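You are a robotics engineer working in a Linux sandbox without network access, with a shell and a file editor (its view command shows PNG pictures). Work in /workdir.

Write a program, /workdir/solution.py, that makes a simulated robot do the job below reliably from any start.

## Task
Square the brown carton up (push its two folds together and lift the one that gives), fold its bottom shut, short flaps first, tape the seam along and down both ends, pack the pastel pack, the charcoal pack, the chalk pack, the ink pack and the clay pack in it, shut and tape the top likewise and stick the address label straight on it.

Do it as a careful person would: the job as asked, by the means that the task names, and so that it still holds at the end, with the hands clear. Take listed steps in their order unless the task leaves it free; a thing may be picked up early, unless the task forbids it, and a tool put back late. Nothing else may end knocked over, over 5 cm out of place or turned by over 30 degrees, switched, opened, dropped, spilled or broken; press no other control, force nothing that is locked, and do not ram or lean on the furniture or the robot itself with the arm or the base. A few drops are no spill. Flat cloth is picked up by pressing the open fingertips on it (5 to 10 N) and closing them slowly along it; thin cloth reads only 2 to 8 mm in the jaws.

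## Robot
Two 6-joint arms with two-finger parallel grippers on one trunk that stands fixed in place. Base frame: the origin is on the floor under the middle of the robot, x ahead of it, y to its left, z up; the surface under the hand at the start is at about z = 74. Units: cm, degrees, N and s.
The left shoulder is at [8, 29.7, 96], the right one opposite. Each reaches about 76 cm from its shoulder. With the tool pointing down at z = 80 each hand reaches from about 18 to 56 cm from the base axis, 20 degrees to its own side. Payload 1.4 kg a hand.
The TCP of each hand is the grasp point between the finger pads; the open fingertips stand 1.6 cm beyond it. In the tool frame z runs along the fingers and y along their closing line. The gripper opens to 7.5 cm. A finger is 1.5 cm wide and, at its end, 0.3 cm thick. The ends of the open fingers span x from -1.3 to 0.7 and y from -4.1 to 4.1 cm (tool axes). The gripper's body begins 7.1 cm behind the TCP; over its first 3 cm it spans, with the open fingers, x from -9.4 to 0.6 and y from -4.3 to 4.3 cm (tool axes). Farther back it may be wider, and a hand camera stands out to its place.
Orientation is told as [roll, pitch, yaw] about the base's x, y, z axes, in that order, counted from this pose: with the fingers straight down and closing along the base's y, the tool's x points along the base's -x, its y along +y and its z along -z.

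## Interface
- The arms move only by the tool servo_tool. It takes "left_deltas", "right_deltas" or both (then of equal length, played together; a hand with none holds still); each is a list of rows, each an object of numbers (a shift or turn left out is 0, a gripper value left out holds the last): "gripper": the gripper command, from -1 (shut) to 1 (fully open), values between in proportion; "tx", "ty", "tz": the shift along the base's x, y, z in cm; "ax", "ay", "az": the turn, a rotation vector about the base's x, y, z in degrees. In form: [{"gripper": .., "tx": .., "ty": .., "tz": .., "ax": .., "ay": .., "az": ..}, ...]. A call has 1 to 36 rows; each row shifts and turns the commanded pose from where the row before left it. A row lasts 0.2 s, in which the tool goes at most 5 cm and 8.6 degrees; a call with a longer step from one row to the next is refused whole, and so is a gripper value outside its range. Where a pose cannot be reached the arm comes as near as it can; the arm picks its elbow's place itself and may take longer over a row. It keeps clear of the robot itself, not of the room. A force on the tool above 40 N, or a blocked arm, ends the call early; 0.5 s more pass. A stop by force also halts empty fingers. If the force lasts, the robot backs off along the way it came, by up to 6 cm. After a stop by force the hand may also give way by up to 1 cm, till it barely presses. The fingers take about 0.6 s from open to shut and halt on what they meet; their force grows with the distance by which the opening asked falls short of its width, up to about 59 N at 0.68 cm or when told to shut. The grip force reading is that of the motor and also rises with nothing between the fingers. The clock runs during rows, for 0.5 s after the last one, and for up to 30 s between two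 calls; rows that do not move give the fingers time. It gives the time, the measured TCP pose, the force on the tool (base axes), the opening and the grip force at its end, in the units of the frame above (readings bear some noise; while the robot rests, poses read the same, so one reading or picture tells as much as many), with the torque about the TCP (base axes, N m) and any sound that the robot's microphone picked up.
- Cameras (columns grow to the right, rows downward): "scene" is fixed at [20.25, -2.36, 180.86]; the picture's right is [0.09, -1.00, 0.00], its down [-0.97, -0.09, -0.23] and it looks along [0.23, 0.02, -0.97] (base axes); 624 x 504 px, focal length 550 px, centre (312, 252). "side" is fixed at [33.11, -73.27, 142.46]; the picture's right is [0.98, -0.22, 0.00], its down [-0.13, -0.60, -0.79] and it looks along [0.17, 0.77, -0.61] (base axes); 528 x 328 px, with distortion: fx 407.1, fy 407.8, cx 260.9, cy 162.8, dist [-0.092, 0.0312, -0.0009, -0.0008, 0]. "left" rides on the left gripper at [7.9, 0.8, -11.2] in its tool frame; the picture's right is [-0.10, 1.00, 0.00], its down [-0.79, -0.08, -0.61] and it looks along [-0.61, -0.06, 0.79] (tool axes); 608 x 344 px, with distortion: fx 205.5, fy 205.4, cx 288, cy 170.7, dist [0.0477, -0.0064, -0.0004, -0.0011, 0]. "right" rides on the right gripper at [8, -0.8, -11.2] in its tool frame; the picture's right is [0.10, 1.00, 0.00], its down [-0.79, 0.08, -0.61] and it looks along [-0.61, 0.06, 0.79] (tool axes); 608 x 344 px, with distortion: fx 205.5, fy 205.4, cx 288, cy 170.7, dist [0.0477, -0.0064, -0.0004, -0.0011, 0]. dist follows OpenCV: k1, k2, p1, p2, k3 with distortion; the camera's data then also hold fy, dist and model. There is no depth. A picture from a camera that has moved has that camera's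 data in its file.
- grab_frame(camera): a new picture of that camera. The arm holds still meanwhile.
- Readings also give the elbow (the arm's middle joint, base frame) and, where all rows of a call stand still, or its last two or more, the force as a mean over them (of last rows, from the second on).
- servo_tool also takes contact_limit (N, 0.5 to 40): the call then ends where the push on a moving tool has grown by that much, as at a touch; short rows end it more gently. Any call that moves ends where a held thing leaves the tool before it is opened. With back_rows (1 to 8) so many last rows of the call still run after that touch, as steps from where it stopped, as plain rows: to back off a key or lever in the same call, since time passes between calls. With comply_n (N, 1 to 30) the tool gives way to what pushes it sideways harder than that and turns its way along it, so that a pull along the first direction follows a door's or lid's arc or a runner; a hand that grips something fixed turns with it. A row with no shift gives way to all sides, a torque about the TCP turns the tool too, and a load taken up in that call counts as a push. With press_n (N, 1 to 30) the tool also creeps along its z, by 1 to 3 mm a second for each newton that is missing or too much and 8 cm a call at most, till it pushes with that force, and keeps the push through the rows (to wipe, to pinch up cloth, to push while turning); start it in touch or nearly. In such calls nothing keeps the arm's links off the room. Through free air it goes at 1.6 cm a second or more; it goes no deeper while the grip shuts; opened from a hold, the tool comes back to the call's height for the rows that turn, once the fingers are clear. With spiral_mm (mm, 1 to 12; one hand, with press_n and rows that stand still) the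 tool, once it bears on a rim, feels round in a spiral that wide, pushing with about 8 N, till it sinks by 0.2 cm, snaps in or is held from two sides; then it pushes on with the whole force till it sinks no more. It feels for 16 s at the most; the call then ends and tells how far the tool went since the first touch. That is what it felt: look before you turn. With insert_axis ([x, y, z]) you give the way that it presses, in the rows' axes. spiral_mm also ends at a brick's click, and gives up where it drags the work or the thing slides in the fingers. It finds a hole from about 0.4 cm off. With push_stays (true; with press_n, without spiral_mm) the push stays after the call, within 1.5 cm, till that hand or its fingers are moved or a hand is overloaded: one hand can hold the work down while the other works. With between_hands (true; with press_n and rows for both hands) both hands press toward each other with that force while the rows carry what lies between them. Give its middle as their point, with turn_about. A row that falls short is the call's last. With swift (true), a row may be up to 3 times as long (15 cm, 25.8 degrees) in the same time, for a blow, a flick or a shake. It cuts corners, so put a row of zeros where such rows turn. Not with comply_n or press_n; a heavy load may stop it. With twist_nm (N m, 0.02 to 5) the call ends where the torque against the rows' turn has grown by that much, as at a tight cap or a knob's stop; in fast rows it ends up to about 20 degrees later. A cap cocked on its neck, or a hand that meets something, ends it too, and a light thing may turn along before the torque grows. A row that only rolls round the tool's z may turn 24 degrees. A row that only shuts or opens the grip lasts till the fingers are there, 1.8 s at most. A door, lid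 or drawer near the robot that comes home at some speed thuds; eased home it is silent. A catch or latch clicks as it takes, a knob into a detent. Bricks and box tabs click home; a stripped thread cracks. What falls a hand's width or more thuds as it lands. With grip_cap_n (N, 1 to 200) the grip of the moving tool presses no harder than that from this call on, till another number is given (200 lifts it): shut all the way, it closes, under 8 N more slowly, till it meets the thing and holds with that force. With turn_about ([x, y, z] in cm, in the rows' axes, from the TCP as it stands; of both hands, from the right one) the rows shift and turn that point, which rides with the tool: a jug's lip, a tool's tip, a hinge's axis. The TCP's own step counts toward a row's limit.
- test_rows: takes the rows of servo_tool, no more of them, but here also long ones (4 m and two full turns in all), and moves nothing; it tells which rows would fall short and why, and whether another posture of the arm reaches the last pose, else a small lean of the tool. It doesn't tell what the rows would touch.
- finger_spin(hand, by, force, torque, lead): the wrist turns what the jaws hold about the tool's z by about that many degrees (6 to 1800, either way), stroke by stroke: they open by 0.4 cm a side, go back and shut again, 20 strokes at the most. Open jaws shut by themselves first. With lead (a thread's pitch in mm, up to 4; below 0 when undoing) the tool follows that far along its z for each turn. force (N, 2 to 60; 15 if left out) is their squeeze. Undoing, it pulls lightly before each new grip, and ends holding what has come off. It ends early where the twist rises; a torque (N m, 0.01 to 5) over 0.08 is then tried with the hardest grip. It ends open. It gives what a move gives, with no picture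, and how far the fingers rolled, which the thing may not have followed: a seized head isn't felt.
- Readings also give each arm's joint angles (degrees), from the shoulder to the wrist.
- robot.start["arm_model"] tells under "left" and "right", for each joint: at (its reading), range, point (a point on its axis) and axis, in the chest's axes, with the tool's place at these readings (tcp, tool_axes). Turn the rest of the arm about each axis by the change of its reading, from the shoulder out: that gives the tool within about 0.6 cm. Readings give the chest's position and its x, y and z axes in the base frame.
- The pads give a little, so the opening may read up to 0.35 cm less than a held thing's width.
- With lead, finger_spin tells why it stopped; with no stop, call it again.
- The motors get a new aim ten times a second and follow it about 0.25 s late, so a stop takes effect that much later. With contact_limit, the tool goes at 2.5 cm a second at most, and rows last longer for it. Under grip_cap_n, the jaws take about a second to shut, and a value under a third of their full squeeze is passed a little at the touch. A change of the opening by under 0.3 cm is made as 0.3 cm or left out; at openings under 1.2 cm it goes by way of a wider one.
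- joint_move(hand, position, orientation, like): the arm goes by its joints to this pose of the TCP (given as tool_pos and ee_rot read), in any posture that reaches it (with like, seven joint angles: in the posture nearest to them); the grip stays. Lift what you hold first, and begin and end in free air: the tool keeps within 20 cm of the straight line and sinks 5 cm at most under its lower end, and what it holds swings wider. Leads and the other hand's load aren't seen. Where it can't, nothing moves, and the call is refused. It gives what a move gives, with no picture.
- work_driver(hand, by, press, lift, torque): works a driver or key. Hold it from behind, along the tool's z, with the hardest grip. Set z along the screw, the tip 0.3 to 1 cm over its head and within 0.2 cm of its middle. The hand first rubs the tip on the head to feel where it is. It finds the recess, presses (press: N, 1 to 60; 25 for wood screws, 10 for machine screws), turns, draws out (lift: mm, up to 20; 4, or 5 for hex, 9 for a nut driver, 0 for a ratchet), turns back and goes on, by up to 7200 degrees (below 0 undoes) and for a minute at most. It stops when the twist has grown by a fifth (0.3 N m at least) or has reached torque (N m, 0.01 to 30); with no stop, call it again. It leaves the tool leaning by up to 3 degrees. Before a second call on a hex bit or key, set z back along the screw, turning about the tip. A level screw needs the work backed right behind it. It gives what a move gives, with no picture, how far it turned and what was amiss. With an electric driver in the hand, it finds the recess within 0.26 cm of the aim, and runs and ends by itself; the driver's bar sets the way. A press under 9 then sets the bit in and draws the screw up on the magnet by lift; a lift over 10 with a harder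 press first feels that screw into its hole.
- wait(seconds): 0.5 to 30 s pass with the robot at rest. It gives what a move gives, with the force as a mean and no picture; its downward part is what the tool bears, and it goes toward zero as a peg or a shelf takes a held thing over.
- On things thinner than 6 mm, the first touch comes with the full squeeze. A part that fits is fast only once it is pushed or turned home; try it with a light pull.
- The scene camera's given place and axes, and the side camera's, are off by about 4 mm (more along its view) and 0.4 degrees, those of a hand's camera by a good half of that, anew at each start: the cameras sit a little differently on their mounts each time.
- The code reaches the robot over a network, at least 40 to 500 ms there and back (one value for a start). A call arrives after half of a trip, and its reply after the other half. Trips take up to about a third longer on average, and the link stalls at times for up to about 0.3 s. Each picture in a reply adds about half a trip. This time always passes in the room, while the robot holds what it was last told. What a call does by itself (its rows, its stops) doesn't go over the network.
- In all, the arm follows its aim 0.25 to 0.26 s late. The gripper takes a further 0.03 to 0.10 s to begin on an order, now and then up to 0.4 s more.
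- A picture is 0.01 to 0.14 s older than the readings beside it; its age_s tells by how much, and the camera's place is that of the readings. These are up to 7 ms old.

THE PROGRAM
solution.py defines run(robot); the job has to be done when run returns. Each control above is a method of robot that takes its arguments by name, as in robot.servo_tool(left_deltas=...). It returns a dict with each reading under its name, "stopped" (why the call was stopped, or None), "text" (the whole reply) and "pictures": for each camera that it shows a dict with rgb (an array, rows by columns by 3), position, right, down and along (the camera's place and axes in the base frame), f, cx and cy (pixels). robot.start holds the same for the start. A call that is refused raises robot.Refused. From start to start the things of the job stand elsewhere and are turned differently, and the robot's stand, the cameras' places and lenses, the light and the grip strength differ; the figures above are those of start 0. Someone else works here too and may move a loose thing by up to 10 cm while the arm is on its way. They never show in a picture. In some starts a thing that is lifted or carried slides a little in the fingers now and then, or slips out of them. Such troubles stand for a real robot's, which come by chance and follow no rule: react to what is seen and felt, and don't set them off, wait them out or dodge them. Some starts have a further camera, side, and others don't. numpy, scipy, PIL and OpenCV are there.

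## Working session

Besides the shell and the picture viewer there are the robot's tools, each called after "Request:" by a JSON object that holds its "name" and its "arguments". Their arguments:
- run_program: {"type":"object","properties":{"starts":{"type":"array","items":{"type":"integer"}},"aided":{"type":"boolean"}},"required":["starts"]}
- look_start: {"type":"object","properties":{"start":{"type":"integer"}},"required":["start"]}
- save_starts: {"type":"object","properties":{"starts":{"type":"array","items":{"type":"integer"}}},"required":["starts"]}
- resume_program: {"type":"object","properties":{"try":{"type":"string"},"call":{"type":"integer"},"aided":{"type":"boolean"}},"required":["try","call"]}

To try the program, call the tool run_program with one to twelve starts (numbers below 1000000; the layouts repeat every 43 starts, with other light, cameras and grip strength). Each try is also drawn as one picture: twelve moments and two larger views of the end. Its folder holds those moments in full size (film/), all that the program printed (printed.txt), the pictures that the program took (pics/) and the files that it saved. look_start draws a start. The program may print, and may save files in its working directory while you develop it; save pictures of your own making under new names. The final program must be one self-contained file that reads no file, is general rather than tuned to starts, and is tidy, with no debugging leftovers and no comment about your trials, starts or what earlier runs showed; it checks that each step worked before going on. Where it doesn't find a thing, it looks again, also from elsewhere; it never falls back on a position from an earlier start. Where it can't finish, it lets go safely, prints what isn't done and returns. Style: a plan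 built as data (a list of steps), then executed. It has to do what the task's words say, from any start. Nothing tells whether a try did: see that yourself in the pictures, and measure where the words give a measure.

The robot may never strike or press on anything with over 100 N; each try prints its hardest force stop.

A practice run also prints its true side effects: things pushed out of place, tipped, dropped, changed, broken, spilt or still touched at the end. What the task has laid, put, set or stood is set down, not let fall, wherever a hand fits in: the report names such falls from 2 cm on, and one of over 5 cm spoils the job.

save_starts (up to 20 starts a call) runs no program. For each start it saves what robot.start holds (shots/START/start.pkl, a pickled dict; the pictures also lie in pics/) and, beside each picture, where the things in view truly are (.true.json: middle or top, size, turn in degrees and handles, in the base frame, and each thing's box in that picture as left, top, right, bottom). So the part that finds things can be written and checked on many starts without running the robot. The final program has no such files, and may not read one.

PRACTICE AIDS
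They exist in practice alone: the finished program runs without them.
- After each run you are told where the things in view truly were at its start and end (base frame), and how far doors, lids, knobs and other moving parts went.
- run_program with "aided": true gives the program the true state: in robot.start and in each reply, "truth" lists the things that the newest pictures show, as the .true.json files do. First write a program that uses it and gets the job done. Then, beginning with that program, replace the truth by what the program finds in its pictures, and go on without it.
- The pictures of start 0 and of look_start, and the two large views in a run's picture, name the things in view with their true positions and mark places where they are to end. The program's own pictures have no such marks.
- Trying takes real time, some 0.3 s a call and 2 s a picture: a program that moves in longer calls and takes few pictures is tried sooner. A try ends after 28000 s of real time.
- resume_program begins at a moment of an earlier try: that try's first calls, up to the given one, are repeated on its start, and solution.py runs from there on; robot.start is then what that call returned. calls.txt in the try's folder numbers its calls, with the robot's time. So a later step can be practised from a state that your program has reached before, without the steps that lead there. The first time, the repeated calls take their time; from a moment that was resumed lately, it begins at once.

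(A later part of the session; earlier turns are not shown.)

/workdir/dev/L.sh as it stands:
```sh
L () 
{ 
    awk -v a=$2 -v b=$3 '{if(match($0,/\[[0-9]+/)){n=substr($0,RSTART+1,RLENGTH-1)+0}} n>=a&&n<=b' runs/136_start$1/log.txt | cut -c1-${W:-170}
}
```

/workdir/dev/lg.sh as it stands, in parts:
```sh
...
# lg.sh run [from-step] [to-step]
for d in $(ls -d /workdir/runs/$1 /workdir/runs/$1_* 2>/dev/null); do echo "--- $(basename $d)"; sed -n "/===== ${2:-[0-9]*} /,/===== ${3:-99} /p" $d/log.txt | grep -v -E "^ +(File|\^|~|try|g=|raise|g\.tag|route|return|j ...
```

```bash
cd /workdir; . dev/L.sh; L 57 755 822 | grep -v "route" | sed -E 's/ (bb|fb|lb|rb)90//g; s/ +/ /g' | cut -c1-150
```

```text
[756 t1120] seam [ 1.2 0.6 -0.1] | c [40.8 -0.8 79.2] yaw 157 shear 87 bt55 ft58 rt91
[758 t1121] seam [ 1.4 0.9 -0.7] | c [40.8 -0.8 79.2] yaw 157 shear 87 bt68 ft77 rt91
[760 t1123] seam [ 1.3 0.9 -0.8] | c [40.8 -0.8 79.2] yaw 157 shear 87 bt85 ft90 rt91
[762 t1124] seam [ 1.4 0.9 -0.5] | c [40.8 -0.8 79.2] yaw 157 shear 87 bt83 ft90 rt91
[764 t1126] seam [ 1.3 0.3 -0.3] | c [40.8 -0.8 79.2] yaw 157 shear 87 bt87 ft90 rt91
[766 t1127] seam [ 1.1 -0.2 -0.3] | c [40.8 -0.8 79.2] yaw 157 shear 87 bt88 ft90 rt91
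[767 t1127] lid 0.0 915 
[768 t1127] seek carton [ 40.4 -0.2 157.5 91. ] err [-0.4 0.6 0.5] shear 87 bt88 ft90 rt91
[770 t1136] sight -3.1 -0.7 
[772 t1139] roller [-16. -2.5 76. ] [-15.6 -3.5 2.2] 0 None | true [-14.4 -3.9 0.3 76.7] F [-4.1 -1.7 -6.2]
[774 t1140] roller [-15.7 -2.5 76. ] [-15. -3.4 3.2] 1.8 None | true [-14.3 -3.7 1.4 77.1] F [-5. -1.7 -5.6]
[776 t1142] roller [-15.5 -5.3 76. ] [-14.8 -5.2 3.4] 1.7 None | true [-14.4 -5.4 1.6 77.1] F [ 1.4 0.4 -1.6]
 SOUND [777] heard: rip
[778 t1146] roller [-12.6 -5.3 76. 7. ] [-12.1 -7.3 3.5] 1.5 None | true [-12.5 -7.7 1.4 75.9] F [ 8.7 -1.8 -4.7]
[780 t1148] roller [-12.1 -5.3 76. 6. 3. ] [-12.2 -6. 4.3] 1.3 None | true [-12.5 -6.5 2.4 74.6] F [ 9.4 -0.7 -4.6]
[782 t1149] roller [-12.1 -4.1 76. 6. 3. ] [-12.2 -4.3 4.5] 0.4 None | true [-12.4 -4.8 2.5 74.3] F [ 7.2 0.1 -4.4]
[784 t1150] roller [-12.1 -2.9 76. 6. 3. ] [-12.2 -3.3 4.4] -0.4 None | true [-12.4 -3.7 2.3 73.8] F [ 6.2 -2. -5.4]
[786 t1152] roller [-12.1 -1.7 75.1 6. 3. ] [-12.2 -1.9 4.2] -0.7 None | true [-12.3 -2.4 2.3 73.2] F [ 6.2 -1.8 -5. ]
[788 t1153] roller [-12.1 -0.5 73.4 6. 3. ] [-12.2 -0.5 4.2] -0.8 None | true [-12.4 -1.1 2.3 72. ] F [ 7.8 -2.8 -5. ]
[790 t1155] roller [-12.1 0.7 71.6 4.5 3. ] [-10.5 1.8 5. ] -0.8 None | true [-9. 1.2 3.6 73.1] F [ 2.5 -0.3 -2.8]
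 SOUND [791] heard: snap, rip
[792 t1158] roller [-10.1 1.2 69. 0. -5. ] [-9.8 1.4 3. ] -1.7 None | true [-9.4 1.2 1.2 68.8] F [1.7 0.9 5. ]
[794 t1159] roller [-8.3 1.2 69. 0.5 -5. ] [-9.1 1.4 3.6] -0.2 None | true [-9.1 1.2 1.5 66.6] F [2.6 0.4 5.3]
[796 t1161] roller [-6.4 1.2 69. 0.5 -5. ] [-7.5 1.4 3.9] 0.1 None | true [-7.5 1.2 2.1 66. ] F [2.8 1.5 3.8]
[798 t1162] roller [-4.6 1.2 69. 0.5 -5. ] [-5.5 1.5 3.9] -0.1 None | true [-5.5 1.3 2.1 66.4] F [3.6 1.3 3.3]
 SOUND [801] heard: rip
[802 t1170] roller [-1. 1.2 62. 0.5 -5. ] [-1.4 1.5 4. ] -0.2 None | true [-1.6 1.2 2. 60.1] F [2.5 1.7 3.9]
[803 t1170] sight -2.1 -3.1 
[805 t1173] roller [ 2.5 1.2 55. 0.5 -5. ] [2.3 1.5 3.4] -0.4 None | true [ 2.3 1. 1.3 53.9] F [2.3 1.3 3.4]
[806 t1173] sight -2.5 -2.7 
[808 t1176] roller [ 6. 1.2 48. 0.5 -5. ] [6.3 1.5 2.7] -0.5 None | true [ 6.2 1.2 0.7 47.2] F [ 0.1 -0.5 3.1]
[809 t1176] sight -2.5 -2.6 
[814 t1189] roller [ 7. 1.2 38. 0. -5. ] [6.9 1.3 2.6] -0.0 None | true [ 6.6 1.2 0.8 36.2] F [1.8 0.6 3. ]
[816 t1190] roller [ 7.8 1.2 38. 0. -5. ] [7.3 1.3 2.4] 0.3 None | true [ 7.1 1.1 0.5 35.6] F [ 1.1 -2.2 2.9]
[818 t1191] roller [ 8.6 1.2 38. 0. -5. ] [7.7 1.3 2.3] 0.6 None | true [ 7.6 1.1 0.1 34.8] F [ 0.7 -1.8 1.7]
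[820 t1193] roller [ 9.4 1.2 38. 0. -5. ] [8.3 1.3 2.3] 0.9 None | true [ 8. 1.1 0.3 34. ] F [ 1.6 -3.2 2.4]
[822 t1194] roller [10.2 1.2 38. 0. -5. ] [9. 1.3 2.3] 1.1 None | true [ 8.8 1.1 0.3 34. ] F [ 1. -2.6 1.9]
```

```bash
cd /workdir/dev; cat > rol4.py <<'EOF'
import re,sys,glob,numpy as np
for f in sorted(sum([glob.glob('/workdir/runs/%s*/log.txt'%r) for r in sys.argv[1:]],[])):
    blocks=re.split(r'=====',open(f).read())
    for b in blocks:
        if ' sight ' not in b: continue
        S=[float(x) for x in re.findall(r'sight (-?[\d.]+)',b)]; R=[]
        for m in re.finditer(r'roller \[([^\]]*)\] \[([^\]]*)\].*?true \[([^\]]*)\]',b):
            a,r,t=(np.array(m[i].split(),float) for i in (1,2,3)); R.append((a[0],a[2],r[1],r[2],t[2],len(a)))
        R=np.array(R)
        wall=R[(R[:,1]>72)&(R[:,5]==5)]; lid=R[(R[:,1]<=69)&(R[:,1]>45)&(R[:,2]>0.5)&(R[:,5]==5)]; lid2=R[(R[:,1]==38)&(R[:,2]>0.5)]; w2=R[(R[:,1]==38)&(R[:,5]==4)]
        print(f[14:26],b.split()[0],'sights',S,'| true-read wall %.1f lid %.1f lid2 %.1f w2 %.1f'%tuple((x[:,4]-x[:,3]).mean() if len(x) else np.nan for x in(wall,lid,lid2,w2)),'| true',' '.join('%.1f..%.1f'%(x[:,4].min(),x[:,4].max()) for x in(wall,lid,lid2,w2) if len(x)))
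EOF
python3 rol4.py 134 136
```

```text
134_start2/l 12 sights [-1.0, -1.2, -1.2, -0.9] | true-read wall -1.7 lid -1.3 lid2 -1.2 w2 -0.2 | true -0.4..0.6 0.1..0.9 -0.4..-0.0 0.0..0.6
134_start2/l 24 sights [-1.5, -1.1, -0.9, -1.2] | true-read wall -1.3 lid -1.1 lid2 -1.4 w2 -0.6 | true 1.2..1.5 0.4..1.5 -0.4..0.1 0.3..0.6
136_start3/l 12 sights [-0.0, 0.3, -0.9, -0.1] | true-read wall -0.5 lid -0.1 lid2 -0.1 w2 0.6 | true 0.4..0.8 0.1..1.0 -0.2..0.3 0.3..0.8
136_start30/ 12 sights [-0.3, -0.3, -0.3, -0.1] | true-read wall 0.0 lid 0.3 lid2 0.3 w2 0.6 | true 0.8..1.8 0.7..1.6 0.2..0.6 -0.5..1.2
136_start30/ 24 sights [-0.9, -0.9, -1.0, -0.7] | true-read wall -0.4 lid -0.3 lid2 -0.5 w2 -0.2 | true 1.2..1.8 0.5..1.5 -0.0..0.5 0.9..1.2
136_start37/ 12 sights [-1.6, -1.9, -1.7, -1.7] | true-read wall -1.4 lid -1.3 lid2 -1.5 w2 -1.3 | true 1.3..1.6 0.2..1.6 0.0..0.4 -0.2..0.8
136_start43/ 12 sights [-1.5, -1.9, -1.9, -1.5] | true-read wall -1.7 lid -1.5 lid2 -1.4 w2 -0.9 | true 0.6..1.7 0.3..1.1 -0.1..0.4 -1.1..1.0
136_start43/ 24 sights [-1.7, -1.9, -2.1, -1.8] | true-read wall -2.0 lid -1.8 lid2 -1.7 w2 -1.3 | true 0.6..1.2 0.2..1.0 -0.2..0.5 0.3..0.6
136_start48/ 12 sights [-0.0, 0.0, 0.0, 0.1] | true-read wall 0.1 lid 0.5 lid2 0.4 w2 0.7 | true 0.5..1.5 0.7..1.5 -0.1..0.5 -0.4..1.1
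136_start48/ 24 sights [-0.3, -0.3, -0.6, -0.1] | true-read wall 0.3 lid 0.4 lid2 0.2 w2 0.3 | true 1.5..2.1 0.8..1.7 0.1..0.7 0.8..1.1
136_start52/ 12 sights [-0.1, -0.0, 0.2, 0.1] | true-read wall -1.0 lid -0.2 lid2 0.3 w2 1.0 | true -0.4..0.7 0.5..1.0 0.1..0.8 0.3..0.7
136_start55/ 12 sights [-0.9, -0.7, -0.7, -0.9] | true-read wall -1.5 lid -0.8 lid2 -0.6 w2 0.2 | true -0.2..0.7 0.4..1.0 -0.2..0.2 0.5..1.1
136_start55/ 24 sights [-0.4, -0.9, -0.6, -0.2] | true-read wall 0.1 lid 0.2 lid2 -0.0 w2 0.5 | true 1.5..2.0 1.0..1.8 0.4..0.6 1.0..1.2
136_start57/ 12 sights [-3.6, -2.2, -1.7, -1.2] | true-read wall -2.7 lid -2.2 lid2 -2.0 w2 -1.4 | true -0.1..3.3 -1.0..0.9 -1.8..-1.2 -2.7..-0.6
136_start57/ 24 sights [-3.1, -2.1, -2.5, -2.5] | true-read wall -2.0 lid -1.9 lid2 -2.0 w2 -1.5 | true 2.3..2.5 0.7..2.1 0.1..0.8 0.9..1.2
136_start57/ 24 sights [-2.8, -2.0, -1.6, -1.1] | true-read wall -1.6 lid -1.4 lid2 -1.8 w2 -1.3 | true 1.0..4.1 -0.6..1.0 -1.7..-0.8 -0.9..-0.6
136_start60/ 12 sights [-1.3, -1.3, -1.3, -1.2] | true-read wall -1.2 lid -1.1 lid2 -0.9 w2 -0.1 | true 1.2..1.6 0.0..1.3 0.1..0.9 -1.4..1.2
136_start7/l 12 sights [-0.3, -0.2, 0.1, -0.0] | true-read wall 0.6 lid 0.7 lid2 1.0 w2 1.3 | true 0.4..3.9 -0.2..0.7 -0.5..0.3 -1.5..-0.1
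136_start78/ 12 sights [-0.9, -0.8, -1.3, -1.4] | true-read wall -3.1 lid -2.3 lid2 -1.7 w2 -1.1 | true -1.2..-1.1 -1.6..-0.6 -1.0..-0.4 -1.9..0.1
136_start78/ 24 sights [-0.4, -0.1, -0.9, -1.0] | true-read wall -1.0 lid -0.8 lid2 -0.9 w2 -0.3 | true 0.3..0.6 -0.4..0.7 -0.5..-0.3 0.2..0.6
```

```bash
cd /workdir; ls; wc -l parts/*; cat parts/p8_packs.py
```

```text
dev
mont.py
parts
parts_089
parts_094
parts_101
parts_117
parts_119
parts_122
parts_123
parts_124
parts_126
parts_134
pics
runs
shots
sol_135.py
solution.py
st.py
start0
v
    97 parts/p0_head.py
   346 parts/p1_motion.py
   148 parts/p2_sight.py
   183 parts/p3_things.py
   224 parts/p4_job.py
   307 parts/p5_square.py
   310 parts/p6_flaps.py
   304 parts/p7_tape.py
   219 parts/p8_packs.py
   196 parts/p9_plan.py
  2334 total


# ---------------------------------------------------------------- the packs

PAD = vec(-0.3, 0, 0.9)
# Two stacks in the middle, clear of the short flaps' swing: how far across, the height of what is beneath, and the turn.
# The hand goes a little farther across than there is room, so that the light carton's wall comes to lie against it.
BERTHS = {"pastel": (5, 74.8, 0), "charcoal": (-4.6, 74.8, 0), "chalk": (-4, 77, 90), "ink": (5, 77.2, 0), "clay": (-4, 79.8, 90)}


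def pack_pose(top, yaw, pitch=0, roll=0):
    return placing(PAD, top - Z, turn(Z, yaw) @ turn(X, roll) @ turn(Y, -pitch) @ DOWN)


def pack_opening(name):
    return min(PACKS[name][1][1] + 2.6, OPEN)


def pack_grasp(job, name, place):
    """The most upright (yaw, pitch, roll) with which the left hand can take a pack, if there is one."""
    top = at_height(place, TABLE + PACKS[name][1][2])
    grasps = [(place[2] + flip, pitch, roll) for pitch in (0, 5, -5, 10, -10, 15, -15) for roll in (0, 5, -5, 10, -10) for flip in (0, 180)]
    for grasp in sorted(grasps, key=lambda g: abs(g[1]) + 2 * abs(g[2])):
        pose = pack_pose(top, *grasp)
        joints, gap = job.room("left", [pose, backed(pose, 5)], pack_opening(name), (name, "table"))
        if joints > 4 and gap > 0.4:
            return grasp
    return None


def lane(job, name, way):
    """Points that cover what a pack sweeps on a way."""
    return np.vstack([footprint(job.places[name] + share * way, PACKS[name][1]) for share in np.linspace(0.2, 1, 7)])


def drag_ways(job, name, near, avoid):
    """Shifts that bring a pack clear of the work place and of circles to avoid, and into easy reach if it has to come near; the best first."""
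    place, ways, circles = job.places[name], [], np.array([(*job.work, 16), *avoid])
    for x in np.arange(job.front + 7, 70, 2):
        for y in range(12, 44, 2):
            way, reach = vec(x - place[0], y - place[1], 0), norm(vec(x, y) - arm_base("left")[:2])
            end = footprint(place + way, PACKS[name][1])
            if 24 < reach < (51 if near else 64) and norm(way) > 2 and (norm(end[:, None, :2] - circles[:, :2]) > circles[:, 2]).all():
                on_way, at_end = job.gap(lane(job, name, way), name), job.gap(end, name)
                if at_end > 0.5:
                    ways.append((norm(way) + 0.7 * max(0, reach - 47) + 8 * max(0, 3 - at_end) + 12 * max(0, 1 - on_way), *way))
    return [vec(*way[1:]) for way in sorted(ways)[:80]]


def plan_drag(job, name, near, avoid):
    """The pose with the shut fingertips on a pack's top, and the way to draw it, if there is one.

    Best are steep fingers, which do not slide, on the rear of the top, where they do not tip it.
    """
    place, size = job.places[name], PACKS[name][1]
    outward, ways = heading(at_height(place, 0) - arm_base("left")), drag_ways(job, name, near, avoid)
    for leans, rear, gap in (((10, 20, 30, 39), 1, 1.5), ((30, 36, 41, 0, -15), 0.4, 1), ((20, 30, 36, 41, 0, -15), 0, 0.3), ((60, 66), 1, 0.3)):
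        rotations = np.array([leaning(outward + aside, lean, roll) for lean in leans for aside in (0, 25, -25, 60) for roll in (0, 60, -60, 105, -105)])
        for way in ways:
            rim = ((size[:2] / 2 - 0.9) / (abs(unit(way) @ turn(Z, place[2])[:, :2]) + 1e-6)).min()
            heel = at_height(place, TABLE + size[2]) - rear * rim * unit(way)
            points = heel + np.array([2.5 * Z, *np.linspace(0 * Z, way, 6)])[:, None] - rotations @ TIP
            q, margins = inverse("left", points, np.broadcast_to(rotations, (*points.shape, 3)))
            free = (margins.min(0) > 1.5) & (job.clearance("left", q, 0, (name, "table", *PACKS) if gap < 1 else (name, "table"), other=False).min(0) > gap)
            if free.any() and (not near or pack_grasp(job, name, place + way)):
                return placing(TIP, heel, rotations[free.argmax()]), way
    return None, None


def drag(job, name, near=False, avoid=(), first=True):
    """Draws a pack out of the way, or near; or else the pack that hinders this. Tells whether the hand could get at one."""
    place, (start, way) = job.places[name], plan_drag(job, name, near, avoid)
    swept, room = (lane(job, name, 0 * Z), 5) if start is None else (lane(job, name, way), 0)
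    gap, other = min([(block_distance(job.solids[other], swept).min(), other) for other in PACKS.keys() & job.solids.keys() - {name}], default=(9, None))
    if first and gap < room and drag(job, other, avoid=[*avoid, *[(x, y, room + 2.5) for x, y, _ in swept]], first=False):
        return True
    if start is None:
        return False
    job.travel("left", shifted(start, 2.5 * Z), width=0, hold=1)
    if job.seek_near(name) > 1.5:
        return True
    start = shifted(start, (job.places[name] - place) * (1, 1, 0))
    job.line("left", shifted(job.aim["left"], start[0] + 1.5 * Z - job.pose("left")[0]), speed=1, hold=1)
    job.settle("left", start[0] + 1.5 * Z, 0.25, 1)
    lag = (job.aim["left"][0] - job.pose("left")[0]) * (1, 1, 0)
    job.line("left", shifted(start, lag), pushing("left", shifted(start, lag), TIP, -5 * Z), speed=0.6, hold=1)
    dbg(job, "drag", name, place, way, np.degrees(np.arccos(-start[1][2, 2])), turn_between(DOWN, start[1]))
    level = job.spot("left", TIP)[2]
    for share in np.linspace(0, 1, int(norm(way) / 4) + 2)[1:]:
        job.line("left", pushing("left", shifted(start, share * way), TIP, 2.5 * unit(way) - 5 * Z), speed=1.2)
        if abs(job.spot("left", TIP)[2] - level) > 0.8:
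            break
    job.line("left", job.pose("left"), shifted(job.pose("left"), 4 * Z), speed=1.5, hold=1)
    dbg(job, "dragged", name, job.spot("left", TIP), "slide")
    job.note(name, place + way)
    job.seek_near(name)
    return True


def clear_work_place(job):
    """Draws aside the packs that lie where the carton is to stand, or behind that."""
    for name in PACKS:
        for tried in range(4):
            if job.places[name][1] < job.work[1] + 9.5 or norm(footprint(job.places[name], PACKS[name][1])[:, :2] - job.work).min() < 12.5:
                drag(job, name, first=tried < 2)


def clear_left_fold(job):
    """Draws aside the packs that would keep the left hand from its fold."""
    place = choose_flat_place(job)
    for name in PACKS:
        if fold_room(job, place)[0] > fold_room(job, place, name)[0] + 1.5:
            drag(job, name, avoid=[(*on(place, (22, 0, 0))[:2], 7)], first=False)


def seize(job, name):
    """Takes a pack from the table, having looked at it from close by."""
    size, pose = PACKS[name][1], None
    for tried in range(9):
        grasp = pack_grasp(job, name, job.places[name])
        if grasp is None:
            pose = None
            if not drag(job, name, near=True, first=tried < 3):
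                raise Failed(f"the {name} pack cannot be drawn near")
            continue
        looked, pose = pose, pack_pose(at_height(job.places[name], TABLE + size[2]), *grasp)
        if looked and norm(looked[0] - pose[0]) < 1.5 and norm(turn_between(looked[1], pose[1])) < 20:
            break
        job.travel("left", backed(pose, 4.5), width=pack_opening(name), hold=2)
        job.seek_near(name)
    else:
        raise Failed(f"the {name} pack cannot be reached")
    over = backed(pose, 2.8)
    job.line("left", shifted(over, job.aim["left"][0] - job.pose("left")[0]), speed=1.5, hold=1)
    job.settle("left", over[0], 0.2)
    job.shift("left", pose[0] - over[0], speed=0.6, hold=1)
    job.settle("left", pose[0], 0.35, 1)
    job.grip("left", 0, grip_cap_n=12)
    if abs(job.width("left") - size[1]) > 0.5:
        raise Failed(f"the fingers missed the {name} pack")
    place = find_pack(job.view("left"), name, around(job.places[name], 8))
    point, rotation = job.pose("left")
    offset = 0 if place is None else (at_height(place, point[2]) - point - rotation @ PAD) @ unit(rotation[:, 0] * (1, 1, 0))
    dbg(job, "seized", name, grasp, job.width("left"), offset, "pack")
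    job.forget(name)
    job.hold("left", name, np.array([(x * size[0], 0, size[2] / 2, 2.8) for x in (-0.25, 0.25)]))
    job.pack_taken_at = pose
    job.line("left", backed(job.aim["left"], 5), speed=2)
    return np.clip(offset, -1, 1)


def put_pack_back(job):
    name, pose = job.held["left"], job.pack_taken_at
    job.travel("left", backed(pose, 6), hold=1)
    job.line("left", backed(pose, 2), backed(pose, -0.1), speed=0.7, hold=1)
    job.grip("left", pack_opening(name))
    job.hold("left", None)
    job.note(name, job.places[name])
    job.line("left", backed(pose, 6))


def reachable(pose):
    """The pose, tipped away from the left shoulder as far as the arm needs to reach it."""
    axis = np.cross(pose[0] - arm_base("left"), Z)
    tipped = [placing(PAD, pose[0] + pose[1] @ PAD, turn(axis, angle) @ pose[1]) for angle in range(0, 40, 2)]
    return next((option for option in tipped if margin("left", option) > 3), tipped[-1])


def stow(job, name, offset):
    """Lowers the pack in the hand to its berth. The hand's body goes in first, then its camera."""
    size, (aside, floor, twist) = PACKS[name][1], BERTHS[name]
    top, roll = floor + size[2], 0 if twist else 10 * np.sign(aside)

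    def pose(s, b, z, rolled=0):
        place = job.places["carton"]
        along, across = axes(place)
        return reachable(pack_pose(at_height(place, z) + s * along + b * across, place[2] + twist - 180, 0, rolled))

    entry, s = ((0, 0.3 * aside), 0) if twist else ((1.5, 0.2 * aside), np.clip(0.25 - offset, -0.8, 0.6))
    for _ in range(3):
        job.travel("left", pose(*entry, 94.5 + size[2]), hold=1)
        if not job.moved("carton"):
            break
    job.line("left", pose(*entry, 91), pose(*entry, 86.5), speed=2, hold=1)
    job.settle("left", pose(*entry, 86.5)[0], 0.3, 1)
    lag = (job.aim["left"][0] - job.pose("left")[0]) * (1, 1, 0)
    way = [pose(0, aside, 85.2)] if twist else [pose(*entry, 84.2), pose(-0.8, entry[1], 83.6), pose(s, aside, max(82, top + 1.3), roll)]
    way.append(pose(s, aside, top + 1.2, roll))
    job.line("left", *[shifted(step, lag) for step in way], speed=1.2, spin=5, hold=1)
    job.settle("left", way[-1][0], 0.3, 1)
    job.shift("left", -1.5 * Z, speed=0.7, hold=1)
    high = job.pose("left")[0][2] - way[-1][0][2] + 1.2
    dbg(job, "stowed", name, high, job.force("left"), "pack")
    if high < 1.8:
        job.grip("left", size[1] + 0.9)
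        job.hold("left", None)
    out = backed((job.pose("left")[0], way[-1][1]), 3.2)
    job.line("left", out, way[0] if twist else pose(-0.3, entry[1], max(84, top + 3.5)), pose(*entry, 87), pose(*entry, 97), speed=2)
    if high >= 1.8:
        raise Failed("the hand did not get down into the carton")


def inside(job, name):
    """Whether a pack is seen in the carton."""
    carton = job.find("carton")
    place = find_pack(job.view(), name, around(carton, 11), BERTHS[name][1])
    dbg(job, "berth", name, None if place is None else (at_height(place, 0) - at_height(carton, 0)) @ np.array(axes(carton)).T, "pack")
    return place is not None


def pack(job, name):
    if name not in job.solids and inside(job, name):
        return
    steer(job, 90, 2.2)
    job.find(name)
    stow(job, name, seize(job, name))
    job.travel("left", ASIDE)
    if not inside(job, name) and job.seek(job.view(), name):
        raise Failed(f"the {name} pack is not in the carton")
```

```bash
cd /workdir; cat parts/p0_head.py parts/p1_motion.py
```

```text
"""Squares up, tapes, packs, shuts and labels the brown carton.

Lengths are in cm, angles in degrees and forces in N, in the robot's base frame.
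A pose is a pair (point, rotation matrix).
"""
import re
from contextlib import suppress

import cv2
import numpy as np
from scipy.ndimage import distance_transform_edt, map_coordinates
from scipy.optimize import minimize
from scipy.spatial.transform import Rotation

X, Y, Z = np.eye(3)
DOWN = np.diag([-1.0, 1.0, -1.0])
SIDE = {"left": 1, "right": -1}
UNMOVED = (np.zeros(3), np.eye(3))
TABLE = 74.0


class Failed(Exception):
    """A step did not work. It tells how many steps back the work has to be taken up again."""

    def __init__(self, words, back=0):
        super().__init__(words)
        self.back = back


def vec(*values):
    return np.array(values, float)


def norm(v):
    return np.linalg.norm(v, axis=-1)


def unit(v):
    return v / norm(v)[..., None]


def sin(degrees):
    return np.sin(np.radians(degrees))


def cos(degrees):
    return np.cos(np.radians(degrees))


def heading(v):
    return np.degrees(np.arctan2(v[..., 1], v[..., 0]))


def wrap(degrees, period=360):
    return (degrees + period / 2) % period - period / 2


def turn(axis, degrees):
    return Rotation.from_rotvec(np.multiply.outer(np.radians(degrees), unit(axis))).as_matrix()


def turn_between(a, b):
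    return Rotation.from_matrix(b @ a.T).as_rotvec(degrees=True)


def frame(z, x):
    """The rotation whose z axis is z and whose x axis is nearest to x."""
    z = unit(z)
    y = unit(np.cross(z, x))
    return np.stack([np.cross(y, z), y, z], -1)


def at_height(point, z):
    return vec(point[0], point[1], z)


def shifted(pose, by):
    return pose[0] + by, pose[1]


def backed(pose, by):
    """The pose drawn back along its fingers."""
    return pose[0] - by * pose[1][:, 2], pose[1]


def compose(outer, inner):
    return outer[0] + outer[1] @ inner[0], outer[1] @ inner[1]


def undo(pose):
    return -pose[0] @ pose[1], pose[1].T


def placing(spot, point, rotation):
    """The pose that puts a spot given in tool axes on a point."""
    return point - rotation @ spot, rotation


# ---------------------------------------------------------------- the arms

UPPER_ARM, FOREARM, WRIST, HAND, HAND_OFFSET, ELBOW_KINK = 26.4, 25.22, 7.4, 16.63, 4.4, 13.76
JOINT_LOW, JOINT_HIGH = vec(-148, -88, 27, -88, 2, -118), vec(173, 118, 175, 88, 178, 118)
JOINT_STIFFNESS = vec(80, 80, 80, 10, 10, 10) * 100
OPEN, NO_LOAD, OUT_OF_REACH = 7.5, np.zeros((0, 4)), "out of reach"


def arm_base(hand):
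    return vec(6, 30 * SIDE[hand], 96)


def forward(hand, q):
    """Tool point, tool axes and the chain shoulder, elbow, wrist, hand for joint angles (..., 6)."""
    s = SIDE[hand]
    q1, q2, q3, q4, q5, q6 = (q[..., i, None] for i in range(6))
    out = cos(q1) * X - s * sin(q1) * Y
    side = np.cross(Z, out)
    shoulder = arm_base(hand) + 2 * out
    elbow = shoulder + UPPER_ARM * (sin(q2) * out + cos(q2) * Z)
    wrist = elbow + FOREARM * (sin(q2 + q3 - ELBOW_KINK) * out + cos(q2 + q3 - ELBOW_KINK) * Z)
    link = sin(q2 + q3 + q4) * out + cos(q2 + q3 + q4) * Z
    root = wrist + WRIST * link
    z = sin(q5) * link - s * cos(q5) * side
    across = sin(q5) * side + s * cos(q5) * link
    y = cos(q6) * across - s * sin(q6) * np.cross(z, across)
    x = np.cross(y, z)
    return root + HAND * z + HAND_OFFSET * x, np.stack([x, y, z], -1), (shoulder, elbow, wrist, root)


def inverse(hand, point, rotation):
    """Joint angles for poses, and their margin in degrees; an arm near full stretch has little margin, too."""
    s = SIDE[hand]
    x, y, z = (rotation[..., i] for i in range(3))
    d = point - HAND * z - HAND_OFFSET * x - arm_base(hand)
    out = unit(d * (1, 1, 0))
    side = np.cross(Z, out)
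    swing = np.degrees(np.arcsin(np.clip((z * side).sum(-1), -1, 1)))
    pitch = np.degrees(np.arctan2(-z[..., 2], (z * out).sum(-1)))
    link = cos(pitch)[..., None] * out - sin(pitch)[..., None] * Z
    u, v = (d * out).sum(-1) - 2 - WRIST * cos(pitch), d[..., 2] + WRIST * sin(pitch)
    span = np.hypot(u, v)
    bend = np.degrees(np.arccos(np.clip((span ** 2 - UPPER_ARM ** 2 - FOREARM ** 2) / (2 * UPPER_ARM * FOREARM), -1, cos(14.5))))
    q2 = np.degrees(np.arctan2(u, v) - np.arctan2(FOREARM * sin(bend), UPPER_ARM + FOREARM * cos(bend)))
    q3 = bend + ELBOW_KINK
    across = cos(swing)[..., None] * side - sin(swing)[..., None] * link
    roll = np.degrees(np.arctan2((np.cross(across, y) * z).sum(-1), (across * y).sum(-1)))
    q = np.stack([-s * heading(d), q2, q3, pitch - q2 - q3 + 90, 90 + s * swing, -s * roll], -1)
    slack = UPPER_ARM + FOREARM - span
    return q, np.minimum(np.minimum(q - JOINT_LOW, JOINT_HIGH - q).min(-1), 2.5 * (slack - 0.4))


def stacked(poses):
    return np.array([pose[0] for pose in poses]), np.array([pose[1] for pose in poses])


def truly(hand, q, errors):
    """The pose of an arm that reads these joint angles, given the errors of its six joints and of its place."""
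    return shifted(forward(hand, q + errors[:6]), errors[6:])


def told(hand, points, rotations, errors):
    """The joint angles that an arm with these errors reads at true poses."""
    return inverse(hand, points - errors[6:], rotations)[0] - errors[:6]


def commands(hand, poses, errors):
    """What to ask of an arm with these errors; at a joint's limit, the tool's turn gives way."""
    points, rotations = stacked(poses)
    for _ in range(3):
        q = np.clip(told(hand, points, rotations, errors), JOINT_LOW + 1, JOINT_HIGH - 1)
        rotations = truly(hand, q, errors)[1]
    return list(zip(*forward(hand, q)[:2]))


def pushing(hand, pose, spot, force):
    """The aim with which the soft joints bring a spot of the tool to bear with this force at this pose."""
    q = inverse(hand, *pose)[0]
    point, rotation, _ = forward(hand, q + np.vstack([np.zeros(6), 0.01 * np.eye(6)]))
    spots = point + rotation @ spot
    torque = (spots[1:] - spots[0]) @ force / np.radians(0.01)
    return forward(hand, np.clip(q + np.degrees(torque / JOINT_STIFFNESS), JOINT_LOW + 1, JOINT_HIGH - 1))[:2]


def bearing(hand, spot, point, rotation, force):
    """The aim with which a spot of the tool bears on a point with this force."""
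    return pushing(hand, placing(spot, point, rotation), spot, force)


def hand_balls(width):
    """Balls (x, y, z, radius) in tool axes that fill the gripper and its camera."""
    finger = [(-0.3, 0.2, 1.0, 0.6), (-0.6, 0.3, -0.8, 1.0), (-2.2, 0.3, -1.0, 0.7), (-0.8, 0.7, -3.2, 1.3),
              (-3.8, 0.5, -3.4, 1.2), (-1.0, 0.9, -5.8, 1.5), (-4.0, 0.8, -5.8, 1.5), (-6.6, 0.6, -6.0, 1.3)]
    balls = [(x, s * (y + width / 2), z, r) for x, y, z, r in finger for s in (-1, 1)]
    balls += [(x, y, -8.8, 1.8) for x in (-1.2, -4.4, -7.6) for y in (-3, 0, 3)]
    balls += [(-4.4, 0, -12.5, 3.3), (1.5, 0, -12, 1.0), (4.5, 0, -12, 1.0), (8.5, 0, -12.2, 2.0)]
    return np.array(balls)


def arm_balls(hand, q, balls):
    """Centres (..., n, 3) and radii (n) of the balls of a whole arm."""
    point, rotation, (shoulder, elbow, wrist, root) = forward(hand, q)
    motor = root + 5.2 * np.cross(unit(root - wrist), unit(np.cross(Z, wrist - arm_base(hand))))
    links = [elbow + f * (wrist - elbow) for f in (0, 0.25, 0.5, 0.75, 1)] + [root, motor, (shoulder + elbow) / 2]
    tool = point[..., None, :] + balls[:, :3] @ np.swapaxes(rotation, -1, -2)
    return np.concatenate([np.stack(links, -2), tool], -2), np.r_[5, 4, 3.6, 3.6, 4, 4, 3.4, 4.5, balls[:, 3]]


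def block(centre, half, rotation=np.eye(3)):
    return vec(*centre), rotation, vec(*half)


def block_distance(solid, points):
    centre, rotation, half = solid
    d = np.abs((points - centre) @ rotation) - half
    return norm(np.maximum(d, 0)) + np.minimum(d.max(-1), 0)


BODY = {"body plate": block((-4, 0, 82.5), (20.5, 45, 3.7)), "body mast": block((-4.4, 0, 130), (2.5, 2.5, 45)),
        **{f"body {hand}": block(arm_base(hand) - 4 * Z, (5, 4.5, 7.2)) for hand in SIDE}}


def body_gap(hand, q, balls):
    """The least gap between an arm and the robot's body, or between its hand and its own upper arm."""
    centres, radii = arm_balls(hand, q, balls)
    shoulder, elbow = (point[..., None, :] for point in forward(hand, q)[2][:2])
    tool = centres[..., -len(balls):, :] - shoulder
    share = np.clip((tool * (elbow - shoulder)).sum(-1, keepdims=True) / UPPER_ARM ** 2, 0, 1)
    gaps = [block_distance(solid, centres) - radii for solid in BODY.values()]
    return np.concatenate(gaps + [norm(tool - share * (elbow - shoulder)) - balls[:, 3] - 3.3], -1).min(-1)


def part_way(a, b, share):
    return a[0] + share * (b[0] - a[0]), Rotation.from_rotvec(share * turn_between(a[1], b[1]), degrees=True).as_matrix() @ a[1]


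def paced(hand, way):
    """A pose for each row of a way through four sets of joint angles, slower at its ends."""
    f = np.linspace(0, 3, 241)
    q = np.array([np.interp(f, range(4), joint) for joint in way.T]).T
    points, rotations, _ = forward(hand, q)
    spins = Rotation.from_matrix(rotations[1:] @ np.swapaxes(rotations[:-1], 1, 2)).magnitude()
    rows = np.max([norm(np.diff(points, axis=0)) / 4.6, np.degrees(spins) / 8, np.abs(np.diff(q, axis=0)).max(1) / 10], 0)
    rows = np.r_[0, np.cumsum(rows * np.interp(f[1:], (0, 0.3, 2.6, 3), (1.6, 1, 1, 1.8)) + 1e-6)]
    marks = np.interp(np.linspace(0, rows[-1], int(rows[-1]) + 2)[1:], rows, f)
    return list(zip(*forward(hand, np.array([np.interp(marks, range(4), joint) for joint in way.T]).T)[:2]))


class Rig:
    """Moves the arms, and knows what they must keep clear of."""

    def __init__(self, robot):
        self.robot, self.reading, self.sounds = robot, robot.start, ""
        self.adrift = set()
        self.errors = dict.fromkeys(SIDE, np.zeros(9))
        self.aim, self.asked = ({hand: self.read_pose(hand) for hand in SIDE} for _ in range(2))
        self.held, self.load = dict.fromkeys(SIDE), dict.fromkeys(SIDE, NO_LOAD)
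        self.solids = {"table": block((80, 0, TABLE - 5), (70, 120, 5)), **BODY}
        self.random = np.random.default_rng(0)

    def read_pose(self, hand):
        rotation = Rotation.from_euler("xyz", self.reading[hand + "_ee_rot"], degrees=True).as_matrix()
        return vec(*self.reading[hand + "_tool_pos"]), rotation @ DOWN

    def corrected(self, hand, pose):
        return truly(hand, inverse(hand, *pose)[0], self.errors[hand])

    def pose(self, hand):
        return self.corrected(hand, self.read_pose(hand))

    def spot(self, hand, spot):
        point, rotation = self.pose(hand)
        return point + rotation @ spot

    def width(self, hand):
        return self.reading[hand + "_width"]

    def force(self, hand):
        return vec(*self.reading[hand + "_force"])

    def hold(self, hand, name, balls=NO_LOAD):
        """Keeps what a hand carries, and its bulk as balls in tool axes."""
        self.held[hand], self.load[hand] = name, balls

    def call(self, control, **arguments):
        reply = getattr(self.robot, control)(**arguments)
        self.sounds += "".join(line for line in reply["text"].splitlines() if "heard" in line)
        if "left_tool_pos" in reply:
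            self.reading = reply
        return reply

    def wait(self, seconds):
        self.call("wait", seconds=seconds)

    def rows(self, hand, path):
        """The rows that lead a hand through poses, and what it has been asked after none, one and more of them."""
        rows, asked = [], [self.asked[hand]]
        for pose in commands(hand, path, self.errors[hand]):
            shift, spin = pose[0] - asked[-1][0], turn_between(asked[-1][1], pose[1])
            share = 1 / max(1, norm(shift) / 4.95, norm(spin) / 8.5)
            rows.append(dict(zip(("tx", "ty", "tz", "ax", "ay", "az"), (share * np.r_[shift, spin]).round(4).tolist())))
            asked.append(part_way(asked[-1], pose, share))
        return rows, asked

    def play(self, paths, widths=None, hold=0, may_stop=False, **options):
        """Runs the hands through lists of poses, a row each. Where they may stop, it tells why they did.

        A hand goes on where it grazes the edge of its reach, and where a thing that it only pushed leaves its open fingers.
        """
        count, done, lost = max(len(path) for path in paths.values()) + hold, 0, 0
        paths = {hand: path + path[-1:] * (count - len(path)) for hand, path in paths.items()}
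        while done < count:
            parts = {hand: self.rows(hand, path[done:done + 36]) for hand, path in paths.items()}
            for hand, width in (widths or {}).items():
                parts[hand][0][0]["gripper"] = float(np.clip(2 * width / OPEN - 1, -1, 1))
            reply = self.call("servo_tool", **{hand + "_deltas": rows for hand, (rows, _) in parts.items()}, **options)
            short = re.search(r"(left|right) hand out of reach.*?row (\d+):.*?short by ([\d.]+) cm and ([\d.]+)", reply["text"])
            played, stop = int(short[2]) if short else min(36, count - done), reply["stopped"]
            done += played
            for hand, (_, asked) in parts.items():
                self.aim[hand], self.asked[hand] = paths[hand][done - 1], asked[played]
            if stop:
                self.take_up(*paths)
            elif short:
                hand, lost = short[1], lost + float(short[3]) + float(short[4]) / 5 + 0.2
                self.adrift.add(hand)
                if lost > 3 or "other arm" in short[0]:
                    stop, self.asked[hand] = OUT_OF_REACH, parts[hand][1][played - 1]
                    self.aim[hand] = self.corrected(hand, self.asked[hand])
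            if stop:
                gone = re.search(r"row (\d+) \((left|right) hand\): the held thing left", stop)
                if gone and not self.held[gone[2]] and self.width(gone[2]) > 1:
                    done -= max(played - int(gone[1]), 1)
                elif may_stop:
                    return stop
                else:
                    raise Failed(f"the move was stopped: {stop}")
        return None

    def take_up(self, *hands):
        """Goes on from where the hands are read to be."""
        for hand in hands:
            self.aim[hand], self.asked[hand] = self.pose(hand), self.read_pose(hand)
            self.adrift.add(hand)

    def strayed(self, hand):
        """Whether a hand is farther from what it was asked than its load explains."""
        (point, rotation), asked = self.read_pose(hand), self.asked[hand]
        return max(norm(point - asked[0]), norm(turn_between(rotation, asked[1])) / 2.5) > (11 if self.held[hand] == "gun" else 2.5)

    def rejoin(self, hand):
        """Brings a hand that was stopped or has fallen short back to where it was asked to be, if it is in free air."""
        if hand in self.adrift and self.clearance(hand, inverse(hand, *self.aim[hand])[0]) > 2:
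            point, rotation = self.asked[hand]
            with suppress(self.robot.Refused):
                self.call("joint_move", hand=hand, position=point.tolist(), like=self.reading[hand + "_joint angles"],
                          orientation=Rotation.from_matrix(rotation @ DOWN).as_euler("xyz", degrees=True).tolist())
                self.adrift.remove(hand)

    def follow(self, ways, speed=3.0, spin=7.0, **options):
        """Moves the hands together on straight lines through lists of poses."""
        paths = {hand: [self.aim[hand]] for hand in ways}
        for goals in zip(*ways.values()):
            count = 1
            for hand, goal in zip(ways, goals):
                last = paths[hand][-1]
                joints = np.abs(inverse(hand, *goal)[0] - inverse(hand, *last)[0]).max()
                count = max(count, norm(goal[0] - last[0]) / speed, norm(turn_between(last[1], goal[1])) / spin, joints / 9)
            for hand, goal in zip(ways, goals):
                last = paths[hand][-1]
                paths[hand] += [part_way(last, goal, share) for share in np.linspace(0, 1, int(count + 1.9999))[1:]]
        return self.play({hand: path[1:] for hand, path in paths.items()}, **options)

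    def line(self, hand, *poses, width=None, **options):
        return self.follow({hand: poses}, widths=None if width is None else {hand: width}, **options)

    def shift(self, hand, by, **options):
        return self.line(hand, shifted(self.aim[hand], by), **options)

    def grip(self, hand, width, **options):
        if self.line(hand, self.aim[hand], width=width, hold=3, may_stop=True, **options):
            self.wait(0.5)

    def settle(self, hand, point, within=0.2, tries=2):
        """Takes out what friction and load leave between the tool and a point."""
        for _ in range(tries):
            error = point - self.pose(hand)[0]
            if norm(error) > within:
                self.shift(hand, error, hold=1)

    def clearance(self, hand, q, width=None, ignore=(), other=True):
        """The least gap between an arm, with its load, and the solids and the other arm."""
        balls = np.vstack([hand_balls(self.width(hand) if width is None else width), self.load[hand]])
        centres, radii = arm_balls(hand, q, balls)
        gaps = [(block_distance(solid, centres) - radii).min(-1) for name, solid in self.solids.items()
                if not name.startswith(ignore)]
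        gaps.append(body_gap(hand, told(hand, *forward(hand, q)[:2], self.errors[hand]), balls[:len(hand_balls(0))]) - 0.7)
        if other:
            far = "right" if hand == "left" else "left"
            balls = np.vstack([hand_balls(self.width(far)), self.load[far]])
            others, sizes = arm_balls(far, inverse(far, *self.pose(far))[0], balls)
            squares = (centres ** 2).sum(-1)[..., None] + (others ** 2).sum(-1) - 2 * centres @ others.T
            gaps.append((np.sqrt(np.maximum(squares, 0)) - radii[:, None] - sizes).min((-1, -2)) - 3.5)
        return np.min(gaps, 0)

    def route(self, hand, goal, width):
        """Joint angles through which an arm gets to a pose with room to spare."""
        (start, _), (end, margin) = inverse(hand, *self.aim[hand]), inverse(hand, *goal)
        if margin < 0:
            raise Failed(f"the {hand} arm cannot reach {goal[0].round()}")
        ends = self.clearance(hand, np.array([start, end]), width)
        f = np.linspace(0, 1, 25)
        wanted = np.minimum(3, np.minimum(ends[0] - 0.3 + 8 * f, ends[1] - 0.3 + 8 * (1 - f)))
        mix = np.array([np.interp(f, (0, 1 / 3, 2 / 3, 1), row) for row in np.eye(4)]).T
        best, cost, spread = start + np.linspace(0, 1, 4)[:, None] * (end - start), np.inf, 0
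        for spread in (0, 15, 25, 25, 15, 30, 10, 20, 10, 30, 10, 5):
            ways = best + np.zeros((60 if spread else 1, 1, 1))
            ways[:, 1:3] += spread * self.random.normal(size=(len(ways), 1, 6)) * (0.7, 1, 1, 1, 1, 0.5)
            ways[:, 1:3] += spread * self.random.normal(size=(len(ways), 2, 6)) * 0.4
            ways[:, 1:3] = np.clip(ways[:, 1:3], JOINT_LOW + (5, 60, 32, 2, 8, 0), JOINT_HIGH - (5, 5, 4, 2, 8, 0))
            lack = np.maximum(wanted - self.clearance(hand, mix @ ways, width), 0).max(-1)
            costs = 400 * lack + np.abs(np.diff(ways, axis=1)).max(-1).sum(-1)
            if costs.min() < cost:
                best, cost, short = ways[costs.argmin()], costs.min(), lack[costs.argmin()]
            if short < 0.2:
                break
        if short > 2:
            raise Failed(f"the {hand} arm finds no free way to {goal[0].round()}")
        return best

    def travel(self, hand, goal, width=None, hold=0):
        """Moves a hand through free air, round what is in the way."""
        for _ in range(3):
            if self.strayed(hand):
                dbg(self, "STRAYED", hand, self.read_pose(hand)[0] - self.asked[hand][0], turn_between(self.asked[hand][1], self.read_pose(hand)[1]))
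                self.take_up(hand)
            self.rejoin(hand)
            way = self.route(hand, goal, None if width is None else max(width, self.width(hand)))
            stop = self.play({hand: paced(hand, way)}, None if width is None else {hand: width}, hold, may_stop=True)
            if stop != OUT_OF_REACH and (stop or not self.strayed(hand)):
                break
        if stop:
            raise Failed(f"the move was stopped: {stop}")
        self.rejoin(hand)
```

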